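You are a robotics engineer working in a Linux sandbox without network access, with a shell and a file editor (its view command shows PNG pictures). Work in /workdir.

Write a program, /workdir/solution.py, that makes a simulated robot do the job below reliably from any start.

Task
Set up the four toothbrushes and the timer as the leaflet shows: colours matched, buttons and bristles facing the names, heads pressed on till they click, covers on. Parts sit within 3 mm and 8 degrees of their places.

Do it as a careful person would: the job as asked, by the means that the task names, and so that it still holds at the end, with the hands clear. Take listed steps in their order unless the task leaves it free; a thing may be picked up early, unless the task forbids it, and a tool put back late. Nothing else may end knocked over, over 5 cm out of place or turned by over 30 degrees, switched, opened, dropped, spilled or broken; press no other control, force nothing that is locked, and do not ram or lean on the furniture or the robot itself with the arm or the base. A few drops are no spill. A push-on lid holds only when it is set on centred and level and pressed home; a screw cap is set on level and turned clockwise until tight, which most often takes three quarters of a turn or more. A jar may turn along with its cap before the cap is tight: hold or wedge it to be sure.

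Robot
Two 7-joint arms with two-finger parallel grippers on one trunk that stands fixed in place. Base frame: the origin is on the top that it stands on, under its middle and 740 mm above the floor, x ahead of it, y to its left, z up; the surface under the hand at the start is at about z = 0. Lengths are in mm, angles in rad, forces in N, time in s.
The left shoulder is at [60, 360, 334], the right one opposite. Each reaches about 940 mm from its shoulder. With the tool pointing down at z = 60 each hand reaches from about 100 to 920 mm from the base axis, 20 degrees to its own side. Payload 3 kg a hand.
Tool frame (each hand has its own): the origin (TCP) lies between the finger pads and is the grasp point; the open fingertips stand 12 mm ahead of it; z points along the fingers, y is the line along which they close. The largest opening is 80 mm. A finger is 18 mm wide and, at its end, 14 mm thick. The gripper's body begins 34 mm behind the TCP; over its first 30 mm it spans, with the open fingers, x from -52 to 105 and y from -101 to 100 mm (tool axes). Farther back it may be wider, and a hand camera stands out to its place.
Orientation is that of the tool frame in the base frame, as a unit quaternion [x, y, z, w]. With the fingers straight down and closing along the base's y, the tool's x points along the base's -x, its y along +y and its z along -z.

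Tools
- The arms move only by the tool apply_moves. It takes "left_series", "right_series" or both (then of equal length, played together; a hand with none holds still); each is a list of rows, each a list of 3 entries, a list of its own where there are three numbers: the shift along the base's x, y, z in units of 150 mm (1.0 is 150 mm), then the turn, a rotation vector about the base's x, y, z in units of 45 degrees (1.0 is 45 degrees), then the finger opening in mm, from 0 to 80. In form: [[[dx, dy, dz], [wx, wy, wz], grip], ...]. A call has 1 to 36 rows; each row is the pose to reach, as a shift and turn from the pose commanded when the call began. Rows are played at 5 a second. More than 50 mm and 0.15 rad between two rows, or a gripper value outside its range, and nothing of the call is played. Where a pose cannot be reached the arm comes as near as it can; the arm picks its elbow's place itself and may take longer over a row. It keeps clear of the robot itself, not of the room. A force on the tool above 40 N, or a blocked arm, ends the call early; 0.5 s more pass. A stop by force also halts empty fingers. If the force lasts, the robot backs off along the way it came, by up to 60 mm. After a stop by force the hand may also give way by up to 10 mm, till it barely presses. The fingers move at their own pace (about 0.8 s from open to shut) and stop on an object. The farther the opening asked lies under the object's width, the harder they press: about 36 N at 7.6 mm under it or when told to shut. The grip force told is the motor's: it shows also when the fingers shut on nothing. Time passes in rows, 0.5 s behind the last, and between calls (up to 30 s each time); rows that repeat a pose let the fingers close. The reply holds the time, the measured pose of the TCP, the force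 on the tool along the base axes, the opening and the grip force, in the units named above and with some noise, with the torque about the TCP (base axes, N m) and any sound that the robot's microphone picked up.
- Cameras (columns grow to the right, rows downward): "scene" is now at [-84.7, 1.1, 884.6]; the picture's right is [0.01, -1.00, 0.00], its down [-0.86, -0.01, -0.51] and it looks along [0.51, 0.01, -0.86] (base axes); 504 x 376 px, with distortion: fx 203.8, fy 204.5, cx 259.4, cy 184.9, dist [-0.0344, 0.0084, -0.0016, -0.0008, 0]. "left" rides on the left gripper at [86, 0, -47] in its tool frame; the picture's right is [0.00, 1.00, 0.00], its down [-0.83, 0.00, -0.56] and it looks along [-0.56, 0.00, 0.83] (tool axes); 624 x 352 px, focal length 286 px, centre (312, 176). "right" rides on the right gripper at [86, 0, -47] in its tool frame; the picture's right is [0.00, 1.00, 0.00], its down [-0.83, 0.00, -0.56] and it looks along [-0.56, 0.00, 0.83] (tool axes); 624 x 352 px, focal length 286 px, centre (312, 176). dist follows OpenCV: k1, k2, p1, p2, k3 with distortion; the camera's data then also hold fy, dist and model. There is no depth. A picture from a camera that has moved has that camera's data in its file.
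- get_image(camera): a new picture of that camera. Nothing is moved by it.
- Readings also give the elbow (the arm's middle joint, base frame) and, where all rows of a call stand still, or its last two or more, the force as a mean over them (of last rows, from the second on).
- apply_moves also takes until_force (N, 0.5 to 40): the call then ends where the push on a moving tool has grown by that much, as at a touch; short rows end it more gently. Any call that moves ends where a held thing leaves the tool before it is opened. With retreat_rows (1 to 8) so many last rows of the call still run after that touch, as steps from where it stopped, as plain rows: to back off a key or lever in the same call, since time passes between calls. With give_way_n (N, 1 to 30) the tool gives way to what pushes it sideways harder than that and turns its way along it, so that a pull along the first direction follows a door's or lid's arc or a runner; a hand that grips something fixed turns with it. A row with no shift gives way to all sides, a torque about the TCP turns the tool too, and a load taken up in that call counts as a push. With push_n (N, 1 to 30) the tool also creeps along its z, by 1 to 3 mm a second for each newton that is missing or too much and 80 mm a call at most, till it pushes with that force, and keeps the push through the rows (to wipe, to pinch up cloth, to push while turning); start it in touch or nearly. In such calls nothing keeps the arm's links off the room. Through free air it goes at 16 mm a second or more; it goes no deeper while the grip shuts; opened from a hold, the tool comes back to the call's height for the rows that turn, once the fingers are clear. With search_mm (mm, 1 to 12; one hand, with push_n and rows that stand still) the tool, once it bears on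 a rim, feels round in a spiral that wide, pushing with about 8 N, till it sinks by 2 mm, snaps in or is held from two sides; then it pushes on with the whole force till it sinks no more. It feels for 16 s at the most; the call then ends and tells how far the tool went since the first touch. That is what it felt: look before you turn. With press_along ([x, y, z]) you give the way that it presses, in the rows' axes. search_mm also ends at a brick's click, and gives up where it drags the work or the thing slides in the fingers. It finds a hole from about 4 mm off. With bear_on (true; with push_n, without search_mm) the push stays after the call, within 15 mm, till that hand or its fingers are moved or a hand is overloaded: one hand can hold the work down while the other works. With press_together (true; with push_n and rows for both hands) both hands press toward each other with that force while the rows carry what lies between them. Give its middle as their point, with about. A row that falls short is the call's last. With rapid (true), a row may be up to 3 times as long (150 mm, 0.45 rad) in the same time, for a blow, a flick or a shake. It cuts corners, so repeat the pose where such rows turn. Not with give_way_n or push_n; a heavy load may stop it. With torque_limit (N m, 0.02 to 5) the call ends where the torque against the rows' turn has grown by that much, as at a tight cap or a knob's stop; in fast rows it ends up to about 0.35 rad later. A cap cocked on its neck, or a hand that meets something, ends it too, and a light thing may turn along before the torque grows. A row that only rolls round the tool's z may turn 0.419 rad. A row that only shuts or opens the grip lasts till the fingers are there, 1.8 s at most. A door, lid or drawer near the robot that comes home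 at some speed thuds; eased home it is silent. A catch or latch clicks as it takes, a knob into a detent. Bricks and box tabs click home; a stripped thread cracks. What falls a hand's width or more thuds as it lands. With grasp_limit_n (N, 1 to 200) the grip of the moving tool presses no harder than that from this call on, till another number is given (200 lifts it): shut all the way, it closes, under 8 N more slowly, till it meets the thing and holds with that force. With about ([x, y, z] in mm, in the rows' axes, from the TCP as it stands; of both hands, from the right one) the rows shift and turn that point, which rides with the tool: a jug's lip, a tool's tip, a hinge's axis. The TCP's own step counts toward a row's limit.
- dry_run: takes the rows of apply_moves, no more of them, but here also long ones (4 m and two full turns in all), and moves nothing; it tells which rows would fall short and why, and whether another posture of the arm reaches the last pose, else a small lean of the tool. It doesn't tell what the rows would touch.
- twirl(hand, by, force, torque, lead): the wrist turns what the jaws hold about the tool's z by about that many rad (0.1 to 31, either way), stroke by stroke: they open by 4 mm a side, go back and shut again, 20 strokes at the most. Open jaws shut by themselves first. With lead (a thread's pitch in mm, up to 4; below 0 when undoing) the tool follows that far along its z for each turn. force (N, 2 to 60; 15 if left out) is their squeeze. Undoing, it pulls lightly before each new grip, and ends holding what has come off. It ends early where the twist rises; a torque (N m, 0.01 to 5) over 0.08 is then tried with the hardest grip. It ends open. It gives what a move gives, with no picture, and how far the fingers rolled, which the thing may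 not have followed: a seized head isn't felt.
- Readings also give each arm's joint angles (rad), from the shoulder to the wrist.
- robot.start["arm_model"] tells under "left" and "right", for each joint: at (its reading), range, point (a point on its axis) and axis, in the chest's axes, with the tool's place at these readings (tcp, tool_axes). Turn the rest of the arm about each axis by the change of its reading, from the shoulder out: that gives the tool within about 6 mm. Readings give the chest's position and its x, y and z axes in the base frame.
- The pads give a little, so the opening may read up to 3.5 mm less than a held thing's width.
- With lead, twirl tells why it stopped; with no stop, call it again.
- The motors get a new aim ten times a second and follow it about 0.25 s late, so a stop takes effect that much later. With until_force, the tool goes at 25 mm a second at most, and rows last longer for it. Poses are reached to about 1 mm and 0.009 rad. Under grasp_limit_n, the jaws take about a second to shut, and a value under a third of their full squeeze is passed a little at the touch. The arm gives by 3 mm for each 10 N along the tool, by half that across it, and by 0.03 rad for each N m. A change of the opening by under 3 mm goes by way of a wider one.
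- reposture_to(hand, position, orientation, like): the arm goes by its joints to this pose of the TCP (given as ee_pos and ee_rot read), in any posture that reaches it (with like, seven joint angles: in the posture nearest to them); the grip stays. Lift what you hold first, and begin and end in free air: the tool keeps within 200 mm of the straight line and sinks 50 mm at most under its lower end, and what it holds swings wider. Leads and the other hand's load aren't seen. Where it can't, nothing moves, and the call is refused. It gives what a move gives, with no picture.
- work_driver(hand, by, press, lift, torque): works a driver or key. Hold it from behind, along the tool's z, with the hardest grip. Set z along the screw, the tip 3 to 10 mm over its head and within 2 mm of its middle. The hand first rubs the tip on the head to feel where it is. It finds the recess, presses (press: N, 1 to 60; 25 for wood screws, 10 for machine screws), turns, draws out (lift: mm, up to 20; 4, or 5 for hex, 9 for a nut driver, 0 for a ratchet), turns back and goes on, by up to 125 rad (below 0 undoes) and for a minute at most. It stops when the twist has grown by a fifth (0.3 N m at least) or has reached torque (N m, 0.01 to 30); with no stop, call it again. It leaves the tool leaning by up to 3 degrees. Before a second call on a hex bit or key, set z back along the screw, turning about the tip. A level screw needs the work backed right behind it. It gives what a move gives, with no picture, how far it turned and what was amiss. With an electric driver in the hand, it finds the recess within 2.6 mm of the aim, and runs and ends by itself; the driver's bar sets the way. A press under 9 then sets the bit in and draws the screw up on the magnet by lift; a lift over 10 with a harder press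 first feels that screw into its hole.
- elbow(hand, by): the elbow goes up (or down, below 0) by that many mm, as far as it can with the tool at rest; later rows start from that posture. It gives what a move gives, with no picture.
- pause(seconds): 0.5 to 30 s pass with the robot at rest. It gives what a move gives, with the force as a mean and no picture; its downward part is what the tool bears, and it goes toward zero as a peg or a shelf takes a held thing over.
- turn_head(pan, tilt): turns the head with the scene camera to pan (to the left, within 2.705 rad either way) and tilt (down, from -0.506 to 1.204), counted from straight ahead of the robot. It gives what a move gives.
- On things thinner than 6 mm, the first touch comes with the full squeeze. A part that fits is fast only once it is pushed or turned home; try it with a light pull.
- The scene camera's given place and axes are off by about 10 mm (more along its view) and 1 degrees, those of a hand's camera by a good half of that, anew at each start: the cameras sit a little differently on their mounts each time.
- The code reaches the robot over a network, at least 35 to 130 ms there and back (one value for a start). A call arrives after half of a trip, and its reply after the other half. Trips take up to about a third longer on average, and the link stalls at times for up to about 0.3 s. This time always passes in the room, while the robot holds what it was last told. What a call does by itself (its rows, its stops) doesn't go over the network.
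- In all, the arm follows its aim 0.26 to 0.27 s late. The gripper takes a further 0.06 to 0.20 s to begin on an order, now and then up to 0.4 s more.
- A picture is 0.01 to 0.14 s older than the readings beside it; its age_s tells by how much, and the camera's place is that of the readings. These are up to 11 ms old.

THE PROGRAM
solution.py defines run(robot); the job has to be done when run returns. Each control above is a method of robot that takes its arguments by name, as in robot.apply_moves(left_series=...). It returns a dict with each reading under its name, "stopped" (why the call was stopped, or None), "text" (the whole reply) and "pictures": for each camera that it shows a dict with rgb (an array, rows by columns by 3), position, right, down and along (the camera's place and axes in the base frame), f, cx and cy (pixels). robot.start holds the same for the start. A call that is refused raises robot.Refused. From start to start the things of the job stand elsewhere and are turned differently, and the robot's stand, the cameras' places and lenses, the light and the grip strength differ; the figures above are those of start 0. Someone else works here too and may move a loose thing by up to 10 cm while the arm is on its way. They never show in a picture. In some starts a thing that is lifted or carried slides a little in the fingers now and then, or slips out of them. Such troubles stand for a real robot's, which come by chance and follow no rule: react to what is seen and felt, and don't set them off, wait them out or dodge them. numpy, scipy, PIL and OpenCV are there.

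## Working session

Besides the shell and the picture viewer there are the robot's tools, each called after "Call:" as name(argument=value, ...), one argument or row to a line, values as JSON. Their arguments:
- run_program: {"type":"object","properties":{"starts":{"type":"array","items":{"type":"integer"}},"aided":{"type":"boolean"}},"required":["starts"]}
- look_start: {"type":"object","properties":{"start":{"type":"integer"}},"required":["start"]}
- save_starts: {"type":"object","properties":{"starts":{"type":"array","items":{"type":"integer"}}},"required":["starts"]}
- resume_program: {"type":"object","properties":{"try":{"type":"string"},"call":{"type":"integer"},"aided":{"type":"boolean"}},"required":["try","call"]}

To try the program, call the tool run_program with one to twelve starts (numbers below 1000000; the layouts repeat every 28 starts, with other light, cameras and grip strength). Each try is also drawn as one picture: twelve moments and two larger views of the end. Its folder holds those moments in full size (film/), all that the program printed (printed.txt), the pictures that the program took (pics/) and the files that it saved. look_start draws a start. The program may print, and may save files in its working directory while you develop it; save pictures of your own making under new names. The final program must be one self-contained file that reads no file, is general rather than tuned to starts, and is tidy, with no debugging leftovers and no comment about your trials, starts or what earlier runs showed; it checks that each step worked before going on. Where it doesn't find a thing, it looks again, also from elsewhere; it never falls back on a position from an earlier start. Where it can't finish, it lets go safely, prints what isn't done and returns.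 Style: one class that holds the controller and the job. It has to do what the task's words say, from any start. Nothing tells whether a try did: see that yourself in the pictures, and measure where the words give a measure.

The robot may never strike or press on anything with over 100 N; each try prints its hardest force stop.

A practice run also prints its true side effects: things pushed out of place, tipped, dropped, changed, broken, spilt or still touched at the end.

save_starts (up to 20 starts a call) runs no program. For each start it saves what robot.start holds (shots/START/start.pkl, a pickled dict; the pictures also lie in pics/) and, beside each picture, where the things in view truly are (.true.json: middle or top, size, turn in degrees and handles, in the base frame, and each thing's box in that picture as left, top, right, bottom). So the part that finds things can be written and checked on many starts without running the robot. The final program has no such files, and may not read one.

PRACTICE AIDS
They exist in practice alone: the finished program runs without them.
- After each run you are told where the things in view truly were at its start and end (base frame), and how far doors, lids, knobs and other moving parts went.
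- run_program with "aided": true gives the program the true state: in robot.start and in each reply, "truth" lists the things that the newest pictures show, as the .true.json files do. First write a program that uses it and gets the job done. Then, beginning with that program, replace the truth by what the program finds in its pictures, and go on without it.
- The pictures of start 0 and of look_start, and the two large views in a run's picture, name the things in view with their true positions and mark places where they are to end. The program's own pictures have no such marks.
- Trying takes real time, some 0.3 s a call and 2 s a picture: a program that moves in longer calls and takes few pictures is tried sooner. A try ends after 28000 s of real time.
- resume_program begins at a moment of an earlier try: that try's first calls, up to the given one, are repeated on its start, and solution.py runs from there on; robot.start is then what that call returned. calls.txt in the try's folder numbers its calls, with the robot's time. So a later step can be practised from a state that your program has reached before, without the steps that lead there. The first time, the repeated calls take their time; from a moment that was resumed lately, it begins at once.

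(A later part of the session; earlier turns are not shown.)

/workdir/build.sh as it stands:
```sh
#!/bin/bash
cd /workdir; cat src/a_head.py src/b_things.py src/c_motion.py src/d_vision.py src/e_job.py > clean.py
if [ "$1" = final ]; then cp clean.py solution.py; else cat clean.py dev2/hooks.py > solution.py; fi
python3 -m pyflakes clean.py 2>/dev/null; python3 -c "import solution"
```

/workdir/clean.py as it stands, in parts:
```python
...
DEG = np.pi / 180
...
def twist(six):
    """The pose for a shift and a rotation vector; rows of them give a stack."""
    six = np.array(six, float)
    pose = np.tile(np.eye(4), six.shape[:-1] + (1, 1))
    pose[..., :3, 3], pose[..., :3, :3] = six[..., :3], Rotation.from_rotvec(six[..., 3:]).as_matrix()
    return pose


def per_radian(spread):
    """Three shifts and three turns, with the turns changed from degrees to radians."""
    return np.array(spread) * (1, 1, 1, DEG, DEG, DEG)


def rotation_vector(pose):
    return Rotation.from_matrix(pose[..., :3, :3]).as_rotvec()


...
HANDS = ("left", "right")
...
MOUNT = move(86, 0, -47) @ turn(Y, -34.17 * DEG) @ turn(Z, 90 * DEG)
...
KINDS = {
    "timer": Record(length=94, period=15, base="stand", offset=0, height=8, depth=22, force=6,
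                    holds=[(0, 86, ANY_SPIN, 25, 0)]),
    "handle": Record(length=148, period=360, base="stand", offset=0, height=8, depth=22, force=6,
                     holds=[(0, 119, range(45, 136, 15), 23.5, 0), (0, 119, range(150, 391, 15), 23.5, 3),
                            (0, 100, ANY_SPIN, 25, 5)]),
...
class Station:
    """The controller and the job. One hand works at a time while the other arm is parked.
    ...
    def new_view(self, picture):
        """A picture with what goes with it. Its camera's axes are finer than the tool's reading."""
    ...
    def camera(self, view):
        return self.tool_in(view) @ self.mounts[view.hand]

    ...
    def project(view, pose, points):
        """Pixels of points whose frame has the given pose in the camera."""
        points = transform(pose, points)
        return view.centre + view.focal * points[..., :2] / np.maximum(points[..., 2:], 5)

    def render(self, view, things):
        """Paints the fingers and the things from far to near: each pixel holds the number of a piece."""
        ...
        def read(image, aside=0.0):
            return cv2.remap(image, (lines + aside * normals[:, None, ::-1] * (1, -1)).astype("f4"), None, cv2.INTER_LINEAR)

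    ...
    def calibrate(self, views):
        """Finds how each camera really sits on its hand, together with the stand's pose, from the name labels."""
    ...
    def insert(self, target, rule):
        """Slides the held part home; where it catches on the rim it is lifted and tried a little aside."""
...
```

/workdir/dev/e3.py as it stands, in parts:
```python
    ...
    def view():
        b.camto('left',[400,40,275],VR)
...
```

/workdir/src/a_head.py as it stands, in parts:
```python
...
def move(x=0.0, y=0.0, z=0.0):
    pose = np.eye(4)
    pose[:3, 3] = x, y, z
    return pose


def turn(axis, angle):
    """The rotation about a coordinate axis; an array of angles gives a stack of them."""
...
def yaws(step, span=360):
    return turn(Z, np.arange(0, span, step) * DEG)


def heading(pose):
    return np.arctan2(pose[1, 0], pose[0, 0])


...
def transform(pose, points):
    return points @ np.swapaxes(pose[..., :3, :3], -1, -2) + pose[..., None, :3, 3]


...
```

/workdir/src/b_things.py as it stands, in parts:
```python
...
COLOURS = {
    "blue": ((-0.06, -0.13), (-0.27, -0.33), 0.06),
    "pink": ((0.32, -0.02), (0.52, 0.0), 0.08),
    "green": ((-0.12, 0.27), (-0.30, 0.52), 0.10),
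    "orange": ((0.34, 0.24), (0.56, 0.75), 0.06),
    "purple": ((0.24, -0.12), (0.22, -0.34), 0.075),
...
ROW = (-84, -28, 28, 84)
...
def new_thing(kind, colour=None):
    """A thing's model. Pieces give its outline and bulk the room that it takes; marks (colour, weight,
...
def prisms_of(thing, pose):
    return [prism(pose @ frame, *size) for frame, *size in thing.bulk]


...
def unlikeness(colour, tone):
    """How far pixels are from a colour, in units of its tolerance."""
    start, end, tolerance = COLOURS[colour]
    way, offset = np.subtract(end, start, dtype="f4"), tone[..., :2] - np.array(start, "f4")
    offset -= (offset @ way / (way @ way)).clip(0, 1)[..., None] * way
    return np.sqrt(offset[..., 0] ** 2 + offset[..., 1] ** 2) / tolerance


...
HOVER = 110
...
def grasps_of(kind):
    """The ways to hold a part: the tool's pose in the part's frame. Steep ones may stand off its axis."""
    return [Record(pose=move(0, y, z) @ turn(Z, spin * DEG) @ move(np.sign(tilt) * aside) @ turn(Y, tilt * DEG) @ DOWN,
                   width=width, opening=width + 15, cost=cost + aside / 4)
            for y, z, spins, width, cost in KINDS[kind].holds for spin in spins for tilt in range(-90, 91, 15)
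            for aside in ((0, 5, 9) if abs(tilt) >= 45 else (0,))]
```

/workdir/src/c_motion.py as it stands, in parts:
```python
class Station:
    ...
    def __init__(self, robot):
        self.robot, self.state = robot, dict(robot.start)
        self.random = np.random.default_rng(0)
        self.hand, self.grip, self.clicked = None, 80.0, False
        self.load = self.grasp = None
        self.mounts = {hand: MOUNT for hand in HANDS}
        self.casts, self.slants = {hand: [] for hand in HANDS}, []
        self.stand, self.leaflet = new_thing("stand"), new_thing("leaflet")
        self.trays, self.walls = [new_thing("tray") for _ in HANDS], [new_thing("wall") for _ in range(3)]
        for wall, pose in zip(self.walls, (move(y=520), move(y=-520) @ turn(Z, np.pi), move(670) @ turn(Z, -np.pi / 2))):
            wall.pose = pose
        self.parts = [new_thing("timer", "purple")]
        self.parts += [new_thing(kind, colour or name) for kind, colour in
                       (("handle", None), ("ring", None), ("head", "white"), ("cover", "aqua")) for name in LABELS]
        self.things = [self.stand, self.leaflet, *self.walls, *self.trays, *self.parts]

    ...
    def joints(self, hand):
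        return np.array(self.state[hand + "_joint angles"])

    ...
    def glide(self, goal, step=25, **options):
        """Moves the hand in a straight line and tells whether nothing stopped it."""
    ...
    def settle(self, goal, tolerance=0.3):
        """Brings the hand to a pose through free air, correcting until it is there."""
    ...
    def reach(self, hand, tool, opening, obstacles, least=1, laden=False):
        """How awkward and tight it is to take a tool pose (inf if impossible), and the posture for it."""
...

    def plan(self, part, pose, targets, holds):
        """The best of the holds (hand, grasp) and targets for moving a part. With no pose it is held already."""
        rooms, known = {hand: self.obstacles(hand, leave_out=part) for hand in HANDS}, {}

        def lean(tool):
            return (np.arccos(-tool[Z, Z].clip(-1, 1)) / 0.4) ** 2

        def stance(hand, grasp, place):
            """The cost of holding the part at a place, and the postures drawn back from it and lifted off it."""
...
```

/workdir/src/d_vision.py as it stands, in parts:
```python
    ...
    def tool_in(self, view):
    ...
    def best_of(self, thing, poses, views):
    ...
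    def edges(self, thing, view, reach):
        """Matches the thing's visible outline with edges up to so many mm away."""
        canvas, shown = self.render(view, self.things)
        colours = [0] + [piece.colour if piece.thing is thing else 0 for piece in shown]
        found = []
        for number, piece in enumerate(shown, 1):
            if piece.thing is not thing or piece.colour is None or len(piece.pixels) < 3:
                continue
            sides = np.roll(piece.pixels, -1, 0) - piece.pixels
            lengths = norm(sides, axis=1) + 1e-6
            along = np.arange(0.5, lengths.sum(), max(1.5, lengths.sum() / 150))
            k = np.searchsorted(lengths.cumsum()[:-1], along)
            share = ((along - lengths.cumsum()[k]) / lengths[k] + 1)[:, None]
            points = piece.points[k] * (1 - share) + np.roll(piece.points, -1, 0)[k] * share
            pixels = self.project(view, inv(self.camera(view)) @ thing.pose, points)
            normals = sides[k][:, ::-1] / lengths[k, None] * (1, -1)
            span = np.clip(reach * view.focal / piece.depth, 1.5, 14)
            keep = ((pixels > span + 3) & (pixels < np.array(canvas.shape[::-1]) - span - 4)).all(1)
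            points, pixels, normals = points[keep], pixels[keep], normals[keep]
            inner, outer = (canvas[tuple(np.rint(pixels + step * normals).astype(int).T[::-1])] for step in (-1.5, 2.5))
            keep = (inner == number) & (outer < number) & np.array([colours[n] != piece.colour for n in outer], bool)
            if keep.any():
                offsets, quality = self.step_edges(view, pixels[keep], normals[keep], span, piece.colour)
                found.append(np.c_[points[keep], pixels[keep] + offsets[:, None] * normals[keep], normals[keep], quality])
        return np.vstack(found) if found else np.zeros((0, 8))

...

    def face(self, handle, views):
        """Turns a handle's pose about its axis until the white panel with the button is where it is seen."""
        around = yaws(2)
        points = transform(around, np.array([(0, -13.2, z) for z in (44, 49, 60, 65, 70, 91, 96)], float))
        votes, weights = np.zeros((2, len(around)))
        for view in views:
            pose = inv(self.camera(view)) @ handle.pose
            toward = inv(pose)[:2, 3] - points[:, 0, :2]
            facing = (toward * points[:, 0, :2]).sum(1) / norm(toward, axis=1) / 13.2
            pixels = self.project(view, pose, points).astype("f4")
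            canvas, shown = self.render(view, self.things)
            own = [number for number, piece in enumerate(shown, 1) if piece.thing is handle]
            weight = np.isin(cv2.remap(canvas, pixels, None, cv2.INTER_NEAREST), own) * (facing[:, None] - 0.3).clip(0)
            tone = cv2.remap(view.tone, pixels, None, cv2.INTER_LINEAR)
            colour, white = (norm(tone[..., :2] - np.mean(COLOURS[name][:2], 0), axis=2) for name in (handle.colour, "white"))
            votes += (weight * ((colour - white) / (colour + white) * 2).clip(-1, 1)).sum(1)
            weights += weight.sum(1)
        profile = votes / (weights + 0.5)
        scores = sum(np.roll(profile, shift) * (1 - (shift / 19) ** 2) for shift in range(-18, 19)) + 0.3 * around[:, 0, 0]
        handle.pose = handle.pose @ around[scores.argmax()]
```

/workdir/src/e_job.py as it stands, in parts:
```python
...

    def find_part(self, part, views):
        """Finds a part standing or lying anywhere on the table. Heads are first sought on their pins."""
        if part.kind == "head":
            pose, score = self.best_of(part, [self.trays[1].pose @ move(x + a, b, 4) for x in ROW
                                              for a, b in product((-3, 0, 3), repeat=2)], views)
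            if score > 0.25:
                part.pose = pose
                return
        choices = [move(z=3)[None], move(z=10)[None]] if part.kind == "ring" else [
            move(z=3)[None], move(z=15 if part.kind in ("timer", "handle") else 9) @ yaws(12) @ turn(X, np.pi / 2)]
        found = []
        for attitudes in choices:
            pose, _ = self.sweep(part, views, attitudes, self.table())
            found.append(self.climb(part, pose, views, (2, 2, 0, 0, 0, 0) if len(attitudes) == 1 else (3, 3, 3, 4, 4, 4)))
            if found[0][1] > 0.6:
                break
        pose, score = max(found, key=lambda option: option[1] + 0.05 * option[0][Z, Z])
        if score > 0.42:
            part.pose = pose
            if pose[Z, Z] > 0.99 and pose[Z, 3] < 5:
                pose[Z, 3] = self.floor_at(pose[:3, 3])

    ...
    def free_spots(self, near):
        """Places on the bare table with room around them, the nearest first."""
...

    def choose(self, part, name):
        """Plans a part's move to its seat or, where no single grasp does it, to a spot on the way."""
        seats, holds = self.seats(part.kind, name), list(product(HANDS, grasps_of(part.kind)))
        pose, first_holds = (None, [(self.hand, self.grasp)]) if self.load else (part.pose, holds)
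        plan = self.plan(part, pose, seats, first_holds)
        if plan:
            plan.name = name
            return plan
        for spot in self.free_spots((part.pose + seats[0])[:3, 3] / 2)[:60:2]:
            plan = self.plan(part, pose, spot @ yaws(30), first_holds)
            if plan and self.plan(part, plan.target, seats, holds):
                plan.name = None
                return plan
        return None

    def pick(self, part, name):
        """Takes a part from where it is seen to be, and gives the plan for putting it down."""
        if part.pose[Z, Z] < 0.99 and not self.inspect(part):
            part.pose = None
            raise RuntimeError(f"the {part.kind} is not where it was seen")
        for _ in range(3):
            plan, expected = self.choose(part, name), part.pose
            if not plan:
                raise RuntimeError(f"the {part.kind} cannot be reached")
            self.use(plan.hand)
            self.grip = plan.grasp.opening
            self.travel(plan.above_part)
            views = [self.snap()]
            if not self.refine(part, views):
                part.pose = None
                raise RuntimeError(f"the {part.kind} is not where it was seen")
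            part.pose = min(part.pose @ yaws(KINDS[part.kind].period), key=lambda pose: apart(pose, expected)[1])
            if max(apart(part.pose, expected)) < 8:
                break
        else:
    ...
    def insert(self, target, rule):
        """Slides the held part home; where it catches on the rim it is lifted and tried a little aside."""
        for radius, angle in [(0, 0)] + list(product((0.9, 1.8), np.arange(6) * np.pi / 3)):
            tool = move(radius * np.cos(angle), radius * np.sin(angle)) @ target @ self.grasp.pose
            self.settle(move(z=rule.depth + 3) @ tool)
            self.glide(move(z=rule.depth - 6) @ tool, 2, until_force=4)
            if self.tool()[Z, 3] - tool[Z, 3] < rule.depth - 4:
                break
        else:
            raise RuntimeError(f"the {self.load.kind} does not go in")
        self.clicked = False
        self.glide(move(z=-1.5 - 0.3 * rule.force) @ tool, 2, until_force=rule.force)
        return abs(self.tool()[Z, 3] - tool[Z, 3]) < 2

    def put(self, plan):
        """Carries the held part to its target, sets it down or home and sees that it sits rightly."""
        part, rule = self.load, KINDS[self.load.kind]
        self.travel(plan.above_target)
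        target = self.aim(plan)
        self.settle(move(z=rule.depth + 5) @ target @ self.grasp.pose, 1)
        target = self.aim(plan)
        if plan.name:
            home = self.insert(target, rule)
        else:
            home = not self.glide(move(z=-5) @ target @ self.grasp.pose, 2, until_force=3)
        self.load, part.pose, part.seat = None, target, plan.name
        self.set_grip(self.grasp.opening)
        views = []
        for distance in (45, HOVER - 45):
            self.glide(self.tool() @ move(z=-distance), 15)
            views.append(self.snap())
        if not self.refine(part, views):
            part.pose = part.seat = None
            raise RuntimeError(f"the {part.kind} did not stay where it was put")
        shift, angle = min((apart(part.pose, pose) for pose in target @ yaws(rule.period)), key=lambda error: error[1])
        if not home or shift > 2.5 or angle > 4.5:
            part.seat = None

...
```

```bash
cd /workdir; cat > dev2/replay.py <<'E'
"""Replays a recorded try offline; keeps every view and the things' poses at that time."""
import sys,glob,pickle,os,copy,time; sys.path.insert(0,'/workdir')
import numpy as np
from PIL import Image, ImageDraw
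import clean as M
from clean import *
np.set_printoptions(suppress=True,precision=2,linewidth=170)
def six(p): return np.r_[p[:3,3],rotation_vector(p)/DEG]
def pics(run): return [f for f in sorted(glob.glob(run+'/pics/*.png')) if 'scene' not in f and '/000_' not in f]
def load(run):
    """A Station with all views of the run (s.views[p], p as in the log), calibrated."""
    run=run if '/' in run else glob.glob('/workdir/runs/'+run)[0]
    start,rec=pickle.load(open(run+'/rec.pkl','rb'))[:2]; s=Station(Record(start=start)); s.views=[None]; fs=pics(run); s.rec=rec
    for n,(name,k,r) in enumerate(rec,1):
        s.state.update(r)
        if name=='get_image':
            s.hand=k['camera']; f=fs[len(s.views)-1]
            s.views.append(Lazy(s,f,r['pictures'][s.hand],dict(s.state),s.hand,n,r.get('truth')))
    for v in s.views[1:19]: v.get()
    line=[l for l in open(run+'/log.txt') if l.startswith('cal')][0]; P=[np.array(x.split(']')[0].split(),float) for x in line.split('[')[1:]]
    f='/tmp/cal_'+os.path.basename(run)
    if os.path.exists(f): s.mounts,s.stand.pose=pickle.load(open(f,'rb'))
    else:
        s.stand.pose=twist(per_radian(P[0])); s.mounts={h:MOUNT@twist(per_radian(p)) for h,p in zip(HANDS,P[1:])}; s.calibrate([v.get() for v in s.views[1:19]]); pickle.dump((s.mounts,s.stand.pose),open(f,'wb'))
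    s.log=open(run+'/log.txt').read().splitlines()
    return s
class Lazy:
    def __init__(z,s,f,pic,state,hand,n,truth): z.__dict__.update(locals()); z.v=None
    def get(z):
        if z.v is None:
            z.s.state,z.s.hand=z.state,z.hand; z.v=z.s.new_view(dict(z.pic,rgb=np.array(Image.open(z.f).convert('RGB'))))
        return z.v
def overlay(s,view,things,c=None,half=60,sc=4,edges=None,lines=True):
    cv,sh=s.render(view,things)
    if c is None: c=s.project(view,inv(s.camera(view))@things[-1].pose,np.array([[0,0,KINDS[things[-1].kind].length/2]]))[0]
    x0,y0=int(c[0])-half,int(c[1])-half
    im=Image.fromarray(view.image.astype('u1')).crop((x0,y0,x0+2*half,y0+2*half)).resize((int(2*half*sc),)*2,Image.BICUBIC); dr=ImageDraw.Draw(im)
    for p in sh if lines else []:
        q=(p.pixels-[x0,y0]+.5)*sc
        if abs(q).max()<1e4: dr.line([tuple(a) for a in np.r_[q,q[:1]]],fill=(255,255,0))
    for e in edges if edges is not None else []:
        q=(e[3:5]-[x0,y0]+.5)*sc
        if e[7]>.1: dr.ellipse([*(q-1),*(q+1)],fill=(255,0,0) if e[7]>.4 else (0,0,255))
    return im.rotate(180)
def sheet(ims,cols,f='/tmp/a.png'):
    w=max(i.width for i in ims);h=max(i.height for i in ims); o=Image.new('RGB',(w*cols,h*((len(ims)+cols-1)//cols)))
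    for k,i in enumerate(ims): o.paste(i,(w*(k%cols),h*(k//cols)))
    o.save(f)
if __name__=='__main__':
    run=glob.glob('/workdir/runs/'+sys.argv[1])[0]; fs=pics(run); sc=float(sys.argv[2]); box=eval(os.environ.get('BOX','(0,0,624,352)'))
    ims=[Image.open(fs[int(p)-1]).rotate(180).crop(box) for p in sys.argv[4:]]; ims=[i.resize((int(i.width*sc),int(i.height*sc)),Image.BICUBIC) for i in ims]
    for i,p in zip(ims,sys.argv[4:]): ImageDraw.Draw(i).text((3,3),p,fill=(255,255,0))
    sheet(ims,int(sys.argv[3]))
E
BOX='(212,0,412,352)' python3 dev2/replay.py 015_start0 1.1 6 26 27 28 45 46 44 72 73 74 75 79 81
```

```text
(no output)
```

View /tmp/a.png

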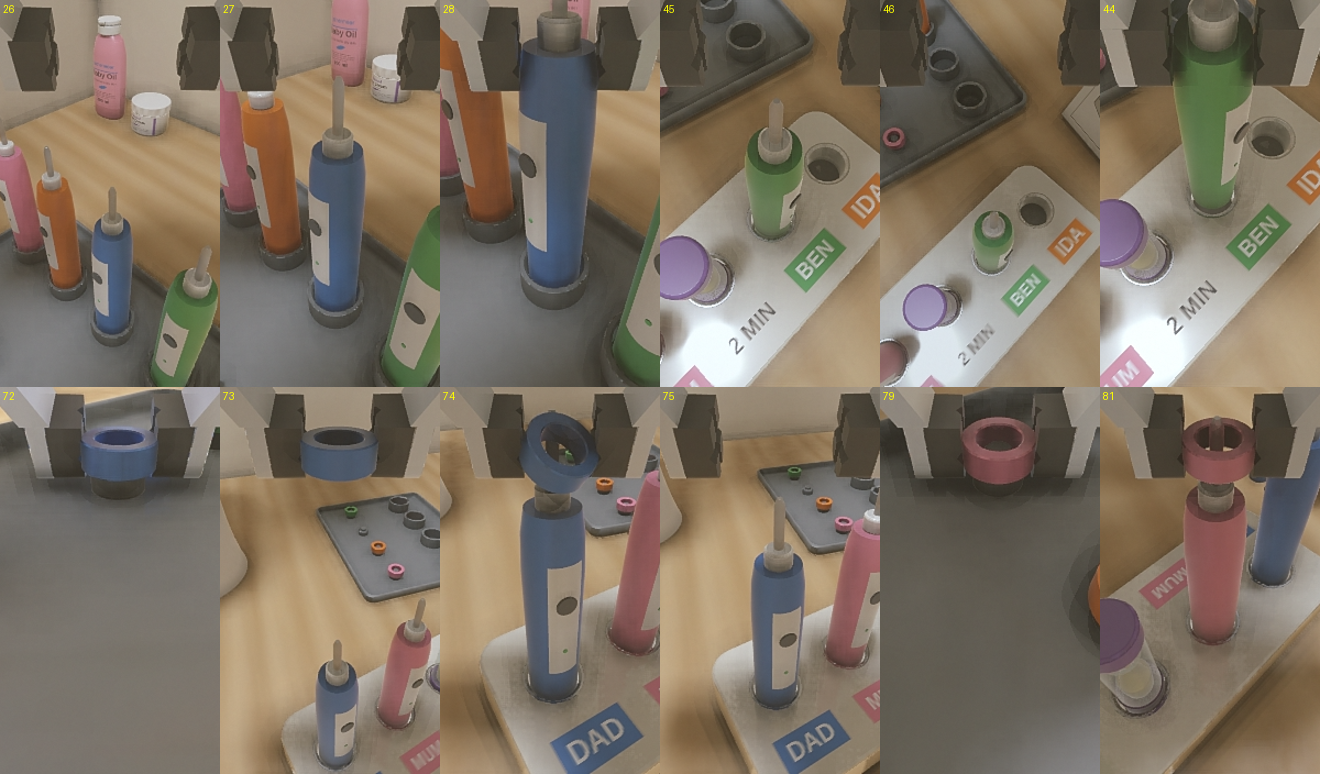

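```bash
cd /workdir; python3 - <<'E'
p='src/d_vision.py'; s=open(p).read()
a=s.index('    def face(')
s=s[:a]+'''    def face(self, handle, views):
        """Turns a handle's pose about its axis until the white panel with the button is where it is seen."""
        around = yaws(1)
        points = transform(around, np.array([(0, -PANEL[0], z) for z in (44, 49, 60, 65, 70, 91, 96)], float))
        votes = np.zeros(len(around))
        for view in views:
            pose = inv(self.camera(view)) @ handle.pose
            toward = inv(pose)[:2, 3] - points[:, 0, :2]
            facing = (toward * points[:, 0, :2]).sum(1) / norm(toward, axis=1) / 13
            pixels = self.project(view, pose, points).astype("f4")
            canvas, shown = self.render(view, self.things)
            own = [number for number, piece in enumerate(shown, 1) if piece.thing is handle]
            weight = np.isin(cv2.remap(canvas, pixels, None, cv2.INTER_NEAREST), own) * (facing[:, None] - 0.4).clip(0)
            tone = cv2.remap(view.tone, pixels, None, cv2.INTER_LINEAR)
            colour, white = (unlikeness(name, tone) * COLOURS[name][2] for name in (handle.colour, "white"))
            votes += (weight * ((colour - white) / 0.05).clip(-1, 1)).sum(1) * (200 / norm(pose[:3, 3])) ** 2
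        scores = sum(np.roll(votes, shift) for shift in range(-PANEL[1], PANEL[1] + 1)) + around[:, 0, 0]
        handle.pose = handle.pose @ around[scores.argmax()]
'''
open(p,'w').write(s)
p='src/b_things.py'; s=open(p).read()
s=s.replace("ROW = (","PANEL = (13.0, 32)\nROW = (")
open(p,'w').write(s)

p='src/c_motion.py'; s=open(p).read()
a=s.index('    def plan(')
s=s[:a]+'''    def stance(self, part, place, hand, grasp):
        """The cost of holding a part at a place, and the postures drawn back from it and lifted off it."""
        tool = place @ grasp.pose
        key = hand, grasp.width, (tool.round(1) + 0).tobytes(), (place[:3, 3].round() + 0).tobytes()
        if key not in self.stances:
            obstacles, found = np.vstack([self.rooms[hand], *prisms_of(part, place)]), []
            for goal in (tool, tool @ move(z=-HOVER), move(z=HOVER) @ tool):
                found.append(self.reach(hand, goal, grasp.opening, obstacles))
                if found[-1][0] == np.inf or norm(found[-1][1] - found[0][1]) > 1.5:
                    found = [(np.inf, None)] * 3
                    break
            self.stances[key] = Record(cost=found[0][0] + max(found[1][0], found[2][0]) / 2,
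                                       back=found[1][1], above=found[2][1])
        return self.stances[key]

    def plan(self, part, pose, targets, holds):
        """The best of the holds (hand, grasp) and targets for moving a part; with no pose it is held already."""
        def awkwardness(hold):
            hand, grasp = hold
            leans = [np.arccos(-(place @ grasp.pose)[Z, Z].clip(-1, 1)) for place in (pose, targets[0]) if place is not None]
            return grasp.cost + norm(leans) ** 2 * 6 + 0.5 * (hand != self.hand) if max(leans) < 80 * DEG else np.inf

        best = Record(cost=40, hand=None)
        for cost, (hand, grasp) in sorted(zip(map(awkwardness, holds), holds), key=lambda option: option[0]):
            if cost >= best.cost:
                break
            taking = Record(cost=0, back=self.joints(hand)) if pose is None else self.stance(part, pose, hand, grasp)
            for target in targets if cost + taking.cost < best.cost else []:
                putting = self.stance(part, target, hand, grasp)
                if putting.cost < np.inf:
                    total = cost + taking.cost + putting.cost + 0.1 * abs(taking.back - putting.above)[6]
                    if total < best.cost:
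                        best = Record(cost=total, hand=hand, grasp=grasp, target=target, start=taking.back, end=putting.above)
        return best if best.hand else None
'''
s=s.replace("        self.load = self.grasp = None\n","        self.load = self.grasp = self.rooms = self.stances = None\n")
open(p,'w').write(s)

p='src/e_job.py'; s=open(p).read()
s=s.replace("plan.above_part","plan.start").replace("plan.above_target","plan.end")
a=s.index('    def choose('); b=s.index('    def pick(')
s=s[:a]+'''    def choose(self, part, name):
        """Plans a part's move to its seat or, where no single grasp does it, to a spot on the way."""
        self.rooms, self.stances = {hand: self.obstacles(hand, leave_out=part) for hand in HANDS}, {}
        seats, holds = self.seats(part.kind, name), list(product(HANDS, grasps_of(part.kind)))
        pose, takers = (None, [(self.hand, self.grasp)]) if self.load else (part.pose, holds)
        plan = self.plan(part, pose, seats, takers)
        if plan:
            return Record(**vars(plan), name=name)
        takers = [hold for hold in takers if self.load or self.stance(part, pose, *hold).cost < np.inf]
        putters = [hold for hold in holds if any(self.stance(part, seat, *hold).cost < np.inf for seat in seats)]
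        for spot in self.free_spots((part.pose + seats[0])[:3, 3] / 2)[:60:2] if takers and putters else []:
            plan = self.plan(part, pose, spot @ yaws(30), takers)
            if plan and self.plan(part, plan.target, seats, putters):
                return Record(**vars(plan), name=None)
        return None

'''+s[b:]
a=s.index('    def find_part('); b=s.index('        found = []\n        for attitudes')
s=s[:a]+'''    def find_part(self, part, views):
        """Finds a part standing or lying anywhere on the table; rings and heads first on their pegs and pins."""
        if part.kind in ("ring", "head"):
            row = self.trays[0].pose @ move(0, -45, 10) if part.kind == "ring" else self.trays[1].pose @ move(z=4)
            pose, score = self.best_of(part, [row @ move(x + a, b) for x in ROW
                                              for a, b in product((-3, 0, 3), repeat=2)], views)
            if score > 0.25:
                part.pose = pose
                return
        choices = [move(z=3)[None]]
        if part.kind != "ring":
            choices.append(move(z=15 if part.kind in ("timer", "handle") else 9) @ yaws(12) @ turn(X, np.pi / 2))
'''+s[b:]
s=s.replace('''        self.settle(move(z=rule.depth + 5) @ target @ self.grasp.pose, 1)
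''','''        self.settle(move(z=36) @ target @ self.grasp.pose, 1)
''')
s=s.replace('''            self.settle(move(z=rule.depth + 3) @ tool)
''','''            if not self.glide(move(z=rule.depth + 3) @ tool, 4, until_force=4):
                raise RuntimeError(f"the {self.load.kind} met something above its seat")
            self.settle(move(z=rule.depth + 3) @ tool)
''')
s=s.replace('''            if self.tool()[Z, 3] - tool[Z, 3] < rule.depth - 4:
                break
''','''            if self.tool()[Z, 3] - tool[Z, 3] < rule.depth - 4:
                break
            self.glide(move(z=3) @ self.tool())
''')
open(p,'w').write(s)
E
./build.sh; cat > /tmp/t5.py <<'E'
import sys; sys.path.insert(0,'/workdir/dev2')
from replay import *
import re
s=load('015_start0'); cases=[]; prev=None
for l in s.log:
    m=re.match(r'  #\d+ p(\d+) refine handle:(\w+) True sup \S+ \[(.*?)\] .* yaw (\S+)',l)
    if m and int(m[1])>18:
        p=int(m[1]); pose=twist(per_radian(np.array(m[3].split(),float))); t=float(m[4])
        cases.append((p,m[2],pose,t))
s.things=[]
for R,W in ((12.8,31),(13,30),(13,32),(13,34),(13.4,32)):
    M.PANEL=(R,W); errs=[]
    for p,c,pose,t in cases:
        h=new_thing('handle',c); s.things=[h]; h.pose=pose; two=any(q[0]==p-1 for q in cases) or pose[2,3]==8 and p in (32,39,46,54,61,69)
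        s.face(h,[s.views[k].get() for k in ([p-1,p] if two else [p])]); errs.append(heading(h.pose)/DEG-t)
    print(R,W,np.round(errs).astype(int))
E
python3 /tmp/t5.py
```

```text
12.8 31 [ 1  1  3 -1 -2 -2  0  0 -1 -1  0  0  0  2  2 -2 -1 -1  0 -1]
13 30 [ 2  2  4  1  0  0 -1 -1 -3 -1  1  1  1  1  1 -3  0  0  1  0]
13 32 [ 0  0  2 -1 -2 -2  1  1 -1 -2 -1 -1 -1  3  3 -1 -2 -2 -1 -2]
13 34 [-2 -2  0 -3 -4 -4  3  3  1 -3 -3 -3 -3  5  5  1 -4 -4 -3 -4]
13.4 32 [ 1  1  3  1  0  0  0  0 -1 -2 -1 -1 -1  2  2 -1 -3 -2 -1 -2]
```

```bash
cd /workdir; sed -i 's/PANEL = (13.0, 32)/PANEL = (12.9, 31)/' src/b_things.py; ./build.sh
```

```text
(no output)
```

Call:
run_program(
  starts=[0,1,3,6],
  aided=true,
)

```text
start 0: the program ran to its end; ended at 545 s after 362 calls; force stops 0; side effects: none; picture: runs/016_start0/film.png
truly, at the start (base frame, mm): stone toothbrush stand middle [284.0, 88.0, 15.0], turned 13.0 degrees; blue toothbrush handle middle [407.0, 321.0, 78.0], turned -89.0 degrees; bristle cover middle [431.0, -126.0, 15.0], turned -151.0 degrees; pink toothbrush handle middle [405.0, 433.0, 78.0], turned -89.0 degrees; bristle cover middle [404.0, -329.0, 19.0], turned 18.0 degrees; green toothbrush handle middle [407.0, 266.0, 78.0], turned -89.0 degrees; bristle cover middle [449.0, -31.0, 15.0], turned 69.0 degrees; orange toothbrush handle middle [406.0, 377.0, 78.0], turned -89.0 degrees; bristle cover middle [286.0, -434.0, 15.0], turned 68.0 degrees; sand timer middle [435.0, -210.0, 51.0], turned -92.0 degrees; brush head middle [355.0, -201.0, 44.0], turned -90.0 degrees; brush head middle [355.0, -257.0, 44.0], turned -90.0 degrees; brush head middle [355.0, -313.0, 44.0], turned -90.0 degrees; brush head middle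 [355.0, -369.0, 44.0], turned -90.0 degrees; toothbrush leaflet middle [583.0, -7.0, 133.0], turned -89.0 degrees; handle tray middle [361.0, 349.0, 10.0], turned -89.0 degrees
truly, at the end (base frame, mm): stone toothbrush stand middle [284.0, 88.0, 15.0], turned 13.0 degrees; blue toothbrush handle middle [173.0, 71.0, 82.0], turned 12.0 degrees; blue marker ring middle [316.0, 376.0, 14.0], turned -89.0 degrees; bristle cover middle [431.0, -126.0, 15.0], turned -151.0 degrees; pink toothbrush handle middle [227.0, 84.0, 82.0], turned 15.0 degrees; pink marker ring middle [317.0, 264.0, 14.0], turned -89.0 degrees; bristle cover middle [404.0, -329.0, 19.0], turned 18.0 degrees; green toothbrush handle middle [336.0, 111.0, 82.0], turned 14.0 degrees; green marker ring middle [315.0, 432.0, 14.0], turned -89.0 degrees; bristle cover middle [449.0, -31.0, 15.0], turned 69.0 degrees; orange toothbrush handle middle [391.0, 124.0, 82.0], turned 12.0 degrees; orange marker ring middle [317.0, 320.0, 14.0], turned -89.0 degrees; bristle cover middle [286.0, -434.0, 15.0], turned 68.0 degrees; sand timer middle [282.0, 97.0, 55.0], turned -49.0 degrees; brush head middle [355.0, -201.0, 44.0], turned -90.0 degrees; brush head middle [355.0, -257.0, 44.0], turned -90.0 degrees
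truly, parts that move: baby oil bottle flip lid turns from 0 (shut) to 150 (open) degrees: -0 at the start, -0 to -0 on the way, -0 at the end
Looking again: the ring has moved
~^^^^^^^^^^^^^^^^^^^^^^^^^^^^^^^^^^^^^^^^^^^^^^^^^^^^^^^^^^^^^^^
  File "solution.py", line 563, in look_at
    self.travel(best[1])
    ~~~~~~~~~~~^^^^^^^^^
  File "solution.py", line 1099, in g
    try: r = f(self, *a, **k)
             ~^^^^^^^^^^^^^^^
  File "solution.py", line 485, in travel
    raise RuntimeError("the arm was stopped on its way")
RuntimeError: the arm was stopped on its way

real 513

start 1: the program ran to its end; ended at 32 s after 14 calls; force stops 0; side effects: none; picture: runs/016_start1/film.png
truly, at the start (base frame, mm): stone toothbrush stand middle [232.0, -63.0, 15.0], turned -53.0 degrees; blue toothbrush handle middle [359.0, 209.0, 78.0], turned -87.0 degrees; blue marker ring middle [266.0, 260.0, 14.0], turned -87.0 degrees; bristle cover middle [279.0, -473.0, 19.0], turned 179.0 degrees; pink toothbrush handle middle [353.0, 321.0, 78.0], turned -87.0 degrees; pink marker ring middle [272.0, 149.0, 14.0], turned -87.0 degrees; bristle cover middle [393.0, -330.0, 19.0], turned -59.0 degrees; green toothbrush handle middle [362.0, 153.0, 78.0], turned -87.0 degrees; green marker ring middle [263.0, 316.0, 14.0], turned -87.0 degrees; orange toothbrush handle middle [356.0, 265.0, 78.0], turned -87.0 degrees; orange marker ring middle [269.0, 205.0, 14.0], turned -87.0 degrees; bristle cover middle [190.0, -281.0, 15.0], turned 67.0 degrees; sand timer middle [261.0, -324.0, 21.0], turned -116.0 degrees; brush head middle [321.0, -311.0, 44.0], turned -90.0 degrees; brush head middle [321.0, -367.0, 44.0], turned -90.0 degrees; brush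 head middle [322.0, -423.0, 44.0], turned -90.0 degrees
truly, at the end (base frame, mm): stone toothbrush stand middle [232.0, -63.0, 15.0], turned -53.0 degrees; blue toothbrush handle middle [359.0, 209.0, 78.0], turned -87.0 degrees; blue marker ring middle [266.0, 260.0, 14.0], turned -87.0 degrees; bristle cover middle [279.0, -473.0, 19.0], turned 179.0 degrees; pink toothbrush handle middle [353.0, 321.0, 78.0], turned -87.0 degrees; pink marker ring middle [272.0, 149.0, 14.0], turned -87.0 degrees; bristle cover middle [393.0, -330.0, 19.0], turned -59.0 degrees; green toothbrush handle middle [362.0, 153.0, 78.0], turned -87.0 degrees; green marker ring middle [263.0, 316.0, 14.0], turned -87.0 degrees; bristle cover middle [185.0, -520.0, 15.0], turned 175.0 degrees; orange toothbrush handle middle [356.0, 265.0, 78.0], turned -87.0 degrees; orange marker ring middle [269.0, 205.0, 14.0], turned -87.0 degrees; bristle cover middle [190.0, -281.0, 15.0], turned 67.0 degrees; sand timer middle [261.0, -324.0, 21.0], turned -116.0 degrees; brush head middle [321.0, -311.0, 44.0], turned -90.0 degrees; brush head middle [321.0, -367.0, 44.0], turned -90.0 degrees
~^^^^^^^^^^^^^^^^^^^^^^^^^^^^^^^^^^^^^^^^^^^^^^^^^^^^^^^^^^^^^^^
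  File "solution.py", line 563, in look_at
    self.travel(best[1])
    ~~~~~~~~~~~^^^^^^^^^
  File "solution.py", line 1099, in g
    try: r = f(self, *a, **k)
             ~^^^^^^^^^^^^^^^
  File "solution.py", line 485, in travel
    raise RuntimeError("the arm was stopped on its way")
RuntimeError: the arm was stopped on its way

real 16

start 3: the program ran to its end; ended at 28 s after 14 calls; force stops 0; side effects: none; picture: runs/016_start3/film.png
truly, at the start (base frame, mm): stone toothbrush stand middle [227.0, -48.0, 15.0], turned 48.0 degrees; blue toothbrush handle middle [402.0, 221.0, 78.0], turned -91.0 degrees; bristle cover middle [201.0, -371.0, 15.0], turned -127.0 degrees; pink toothbrush handle middle [404.0, 333.0, 78.0], turned -91.0 degrees; bristle cover middle [423.0, -93.0, 15.0], turned -63.0 degrees; green toothbrush handle middle [401.0, 165.0, 78.0], turned -91.0 degrees; bristle cover middle [401.0, -467.0, 19.0], turned -50.0 degrees; orange toothbrush handle middle [403.0, 277.0, 78.0], turned -91.0 degrees; bristle cover middle [498.0, -356.0, 15.0], turned -31.0 degrees; brush head middle [355.0, -301.0, 44.0], turned -90.0 degrees; brush head middle [355.0, -357.0, 44.0], turned -90.0 degrees; brush head middle [355.0, -413.0, 44.0], turned -90.0 degrees; brush head middle [355.0, -469.0, 44.0], turned -90.0 degrees; toothbrush leaflet middle [603.0, -10.0, 133.0], turned -85.0 degrees; brush head tray middle [355.0, -385.0, 10.0], turned -90.0 degrees; cotton bud box middle [685.0, -515.0, 20.0], turned -96.0 degrees
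truly, at the end (base frame, mm): stone toothbrush stand middle [227.0, -48.0, 15.0], turned 48.0 degrees; blue toothbrush handle middle [402.0, 221.0, 78.0], turned -91.0 degrees; blue marker ring middle [313.0, 279.0, 14.0], turned -91.0 degrees; bristle cover middle [201.0, -371.0, 15.0], turned -127.0 degrees; pink toothbrush handle middle [404.0, 333.0, 78.0], turned -91.0 degrees; pink marker ring middle [311.0, 167.0, 14.0], turned -91.0 degrees; bristle cover middle [423.0, -93.0, 15.0], turned -63.0 degrees; green toothbrush handle middle [401.0, 165.0, 78.0], turned -91.0 degrees; green marker ring middle [314.0, 335.0, 14.0], turned -91.0 degrees; bristle cover middle [401.0, -467.0, 19.0], turned -50.0 degrees; orange toothbrush handle middle [403.0, 277.0, 78.0], turned -91.0 degrees; orange marker ring middle [312.0, 223.0, 14.0], turned -91.0 degrees; bristle cover middle [498.0, -356.0, 15.0], turned -31.0 degrees; sand timer middle [210.0, -451.0, 47.0], turned -130.0 degrees; brush head middle [355.0, -301.0, 44.0], turned -90.0 degrees; brush head middle [355.0, -357.0, 44.0], turned -90.0 degrees
truly, parts that move: baby oil bottle flip lid turns from 0 (shut) to 150 (open) degrees: -0 at the start, -0 to -0 on the way, -0 at the end
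~^^^^^^^^^^^^^^^^^^^^^^^^^^^^^^^^^^^^^^^^^^^^^^^^^^^^^^^^^^^^^^^
  File "solution.py", line 563, in look_at
    self.travel(best[1])
    ~~~~~~~~~~~^^^^^^^^^
  File "solution.py", line 1099, in g
    try: r = f(self, *a, **k)
             ~^^^^^^^^^^^^^^^
  File "solution.py", line 485, in travel
    raise RuntimeError("the arm was stopped on its way")
RuntimeError: the arm was stopped on its way

real 15

start 6: the program ran to its end; ended at 1074 s after 807 calls; force stops 0; side effects: orange brush handle is still touched; picture: runs/016_start6/film.png
truly, at the start (base frame, mm): stone toothbrush stand middle [244.0, -26.0, 15.0], turned -138.0 degrees; blue toothbrush handle middle [400.0, 257.0, 78.0], turned -90.0 degrees; bristle cover middle [218.0, -202.0, 15.0], turned -164.0 degrees; pink toothbrush handle middle [400.0, 369.0, 78.0], turned -90.0 degrees; bristle cover middle [202.0, -337.0, 15.0], turned -120.0 degrees; green toothbrush handle middle [400.0, 201.0, 78.0], turned -90.0 degrees; bristle cover middle [408.0, -435.0, 19.0], turned 22.0 degrees; orange toothbrush handle middle [400.0, 313.0, 78.0], turned -90.0 degrees; bristle cover middle [503.0, -268.0, 15.0], turned -31.0 degrees; sand timer middle [228.0, -289.0, 47.0], turned 53.0 degrees; brush head middle [368.0, -259.0, 44.0], turned -89.0 degrees; brush head middle [369.0, -315.0, 44.0], turned -89.0 degrees; brush head middle [370.0, -371.0, 44.0], turned -89.0 degrees; brush head middle [372.0, -427.0, 44.0], turned -89.0 degrees; baby oil bottle flip lid middle [675.0, 545.0, 147.0], turned to -0.0 degrees (shut 0.0, open 150.0); face cream jar lid middle [685.0, 465.0, 42.0], turned -100.0 degrees
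truly, at the end (base frame, mm): stone toothbrush stand middle [244.0, -26.0, 15.0], turned -138.0 degrees; blue toothbrush handle middle [334.0, 41.0, 82.0], turned -138.0 degrees; blue marker ring middle [310.0, 313.0, 14.0], turned -90.0 degrees; bristle cover middle [218.0, -202.0, 15.0], turned -164.0 degrees; pink toothbrush handle middle [293.0, 4.0, 82.0], turned -139.0 degrees; pink marker ring middle [310.0, 201.0, 14.0], turned -90.0 degrees; bristle cover middle [202.0, -337.0, 15.0], turned -120.0 degrees; green toothbrush handle middle [208.0, -71.0, 82.0], turned -138.0 degrees; green marker ring middle [310.0, 369.0, 14.0], turned -90.0 degrees; bristle cover middle [408.0, -435.0, 19.0], turned 22.0 degrees; orange toothbrush handle middle [185.0, 360.0, 472.0], turned -46.0 degrees; orange marker ring middle [310.0, 257.0, 14.0], turned -90.0 degrees; bristle cover middle [503.0, -268.0, 15.0], turned -31.0 degrees; sand timer middle [250.0, -34.0, 55.0], turned -9.0 degrees; brush head middle [368.0, -259.0, 44.0], turned -89.0 degrees; brush head middle [369.0, -315.0, 44.0], turned -89.0 degrees
truly, parts that move: baby oil bottle flip lid turns from 0 (shut) to 150 (open) degrees: -0 at the start, -0 to -0 on the way, -0 at the end
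Looking again: the handle does not go in
Looking again: the handle does not go in
Looking again: the handle does not go in
Looking again: the handle met something above its seat
Looking again: the handle met something above its seat
Looking again: the handle met something above its seat
Looking again: the handle met something above its seat
Not done: orange handle, blue ring, pink ring, green ring, orange ring, blue head, pink head, green head, orange head, blue cover, pink cover, green cover, orange cover
real 1076
```

```bash
cd /workdir; cat > lg <<'E'
#!/bin/bash
# lg run from to : short log
sed -n "${2:-1},${3:-\$}p" /workdir/runs/$1/log.txt | sed 's/apply_moves stopped stopped in row/row/; s/the force on the tool changed by as much as was asked; the *//; s/ heard None//; s/np.float64//; s/ (\(left\|right\) hand)://; s/-\?0\.0\b/0/g' | grep -v 'posture off' | cut -c1-${W:-170}
E
chmod +x lg; for s in 1 3; do grep -a -B1 '!!' runs/016_start$s/log.txt | head -2 | cut -c1-300; done; python3 - <<'E'
import pickle
for n in (1,3):
    st,rec=pickle.load(open(f'/workdir/runs/016_start{n}/rec.pkl','rb')); print(len(rec[-1][1].get('left_series',rec[-1][1].get('right_series'))),rec[-1][2]['text'][:900] if n==1 else rec[-1][2]['text'][:300])
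E
./lg 016_start0 | grep -a -A12 'STEP ring blue'
```

```text
20 t: 31.8
left_ee_pos: [378.2, 334.2, 291.2]
left_ee_rot: [0.894, 0.446, -0.048, -0.006]
left_wrist_force: [-0.2, 0.8, 0.4]
left_ft_torque: [0.01, -0.02, -0.01]
left_opening: 80.0
left_grip_force: 0.1
left_joint angles: [0.574, -0.714, -0.499, 2.751, -0.297, 1.143, -1.881]
left_elbow: [-47.1, 477.4, 621.0]
right_ee_pos: [202.7, -359.7, 521.2]
right_ee_rot: [-0.001, 1.0, -0.001, 0.001]
right_wrist_force: [0.2, 0.1, -0.3]
right_ft_torque: [0.02, -0.01, 0.0]
right_opening: 80.0
right_grip_force: 0.1
right_joint angles: [0.003, -1.25, 0.0, 2.449, -0.002, 1.941, 0.003]
right_elbow: [-212.8, -360.1, 512.3]
left joints allow a turn about the tool's z of: [2.443, -5.236]
the left forearm leant on something, up to 16 N
chest position: [0.0, -0.0, 333.9]
chest axes: [[1.0, 0.0, 0.0], [0.0, 1.0, 0.0001], [0.0, -0.0001, 1.0]]
head pan, tilt: [-0.133, 1.087]
stops so far: 1
stopped in row 16 (left hand
20 t: 28.4
left_ee_pos: [375.4, 335.7, 299.5]
left_ee_rot: [0.823, 0.566, -0.045, -0.008]
left_wrist_force: [-0.3, -0.2, -0.3]
left_ft_torque: [0.01, 0.01, -0.01]
left_opening: 79.9
left_grip_force: 0.2
left_joint angles: [0.511, -0.723, -0.44, 2.749, -0.255, 1.157, -1.637]
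left_elbow: [-56.4, 466.0, 6
STEP ring blue #339 t=489
  plan ('right', 'blue', (3.7), '[0 0 14.0 -17.6 -7.3 -134.1]') 1.1s
  #346 p63 refine ring:blue True sup 0.30 [312.0 380.1 10 0 0 -89.2] moved 5.6 TRUE d[-4.   4.1 -0. ] yaw -89.0
  #350 p64 refine ring:blue True sup 0.44 [315.6 376.2 10 0 0 -89.2] moved 5.3 TRUE d[-0.4  0.2 -0. ] yaw -89.0
!! do_step the ring has moved
  #362 row 6 the arm was blocked (forearm on something outside); the com z [386.1, -332.1, 268.5] F [-1.0, 0.4, -0.8] open 79.8
Traceback (most recent call last):
  File "solution.py", line 1073, in run
    self.do_step(*self.steps()[0])
    ~~~~~~~~~~~~^^^^^^^^^^^^^^^^^^
  File "solution.py", line 1099, in g
    try: r = f(self, *a, **k)
             ~^^^^^^^^^^^^^^^
```

```bash
cd /workdir; ./lg 016_start6 | grep -a -m1 -A22 'STEP handle orange'
```

```text
STEP handle orange #286 t=404
  plan ('left', 'orange', (4.3), '[0 0 119.0 -11.8 11.8 89.4]') 1.3s
  #289 p47 refine handle:orange True sup 0.70 [400 312.9 4.0 0 0 -90] moved 0.2 TRUE d[-0.  -0.1  0. ] yaw -90
  #293 p48 refine handle:orange True sup 0.67 [399.8 313.0 4.0 0 0 -90] moved 0.2 TRUE d[-0.2  0.   0. ] yaw -90
  #303 p49 hold sup 0.48 fit [1.7 -0.3 -1.1 0 -1.1 0] open 23.0 TRUE d[-0.2  0.   0. ] yaw -90
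  #308 p50 hold sup 0.59 fit [0.6 -0.3 -3.3 -0.1 0.8 0] open 23.0 TRUE d[ 0.4 -0.2  1.9] yaw -142.0
  aim sup 0.75 moved [-0.2 -0. ] [167.4 -108.9 8.0 0 0 -138.1]
  #311 p51 hold sup 0.57 fit [0.3 -0.2 -3.4 0 1.0 0] open 23.0 TRUE d[ 0.9 -0.5  1.7] yaw -141.0
  aim sup 0.69 moved [-0.2 -0. ] [167.2 -108.9 8.0 0 0 -138.1]
  #318 row 10 z [167.0, -108.7, 128.9] F [0.3, -0.4, 0.9] open 22.9
  insert False calls 7 click False err [0 0.4 2.2 0.2 -0.1 -0.1]
  #325 p53 refine handle:orange True sup 0.58 [166.8 -108.0 8.0 0 0 -143.1] moved 1.0 TRUE d[-0.2 -0.  -0. ] yaw -142.0
STEP handle orange #325 t=452
  plan ('left', 'orange', (4.4), '[0 0 119.0 5.9 -14.2 44.7]') 1.2s
  #328 p54 refine handle:orange True sup 0.42 [166.0 -114.5 8.0 0 0 -138.1] moved 6.6 TRUE d[-1.  -6.5 -0. ] yaw -142.0
  #333 p55 refine handle:orange True sup 0.34 [166.4 -115.4 8.0 0 0 -140.1] moved 0.9 TRUE d[-0.6 -7.4 -0. ] yaw -142.0
  #345 p56 hold sup 0.29 fit [0.8 0.4 1.2 -0.2 -1.9 0] open 23.2 TRUE d[ 0.2 -7.4  0. ] yaw -142.0
  #349 p57 hold sup 0.39 fit [2.0 0.2 0.6 0.5 1.8 0] open 23.2 TRUE d[ 0.3 -7.3  0.2] yaw -140
  aim sup 0.65 moved [-0.1 -0.5] [167.1 -109.4 8.0 0 0 -138.0]
  #353 p58 hold sup 0.35 fit [2.1 0.2 0.6 0.6 1.8 0] open 23.2 TRUE d[-0.1 -6.9 -0.2] yaw -139.0
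  aim sup 0.72 moved [0.  0.2] [167.2 -109.2 8.0 0 0 -138.1]
  #359 row 4 c z [167.6, -109.0, 149.3] F [0, -0.4, 0.7] open 23.2
  #366 row 4 c z [167.8, -107.4, 149.4] F [1.1, 0.3, 0.9] open 23.2
```

```bash
cd /workdir; cat > /tmp/t6.py <<'E'
import sys; sys.path.insert(0,'/workdir/dev2')
from replay import *
ims=[]
s=load('016_start0'); r=new_thing('ring','blue'); s.things=[r]; r.pose=move(316,376,10); v=s.views[63].get()
ims.append(overlay(s,v,[r],half=40,sc=4,edges=s.edges(r,v,5)))
s=load('016_start6'); h=new_thing('handle','orange'); s.things=[h]; h.pose=move(166.8,-108,8); v=s.views[54].get()
ims.append(overlay(s,v,[h],half=53,sc=3,edges=s.edges(h,v,5)))
v=s.views[49].get(); h.pose=move(400,313,4); hold=inv(s.tool_in(v))@h.pose
for p in (49,50):
    v=s.views[p].get(); h.pose=s.tool_in(v)@hold; ims.append(overlay(s,v,[h],c=(312,250),half=106,sc=1.5,edges=s.edges(h,v,5)))
sheet(ims,4)
E
python3 /tmp/t6.py
```

```text
(no output)
```

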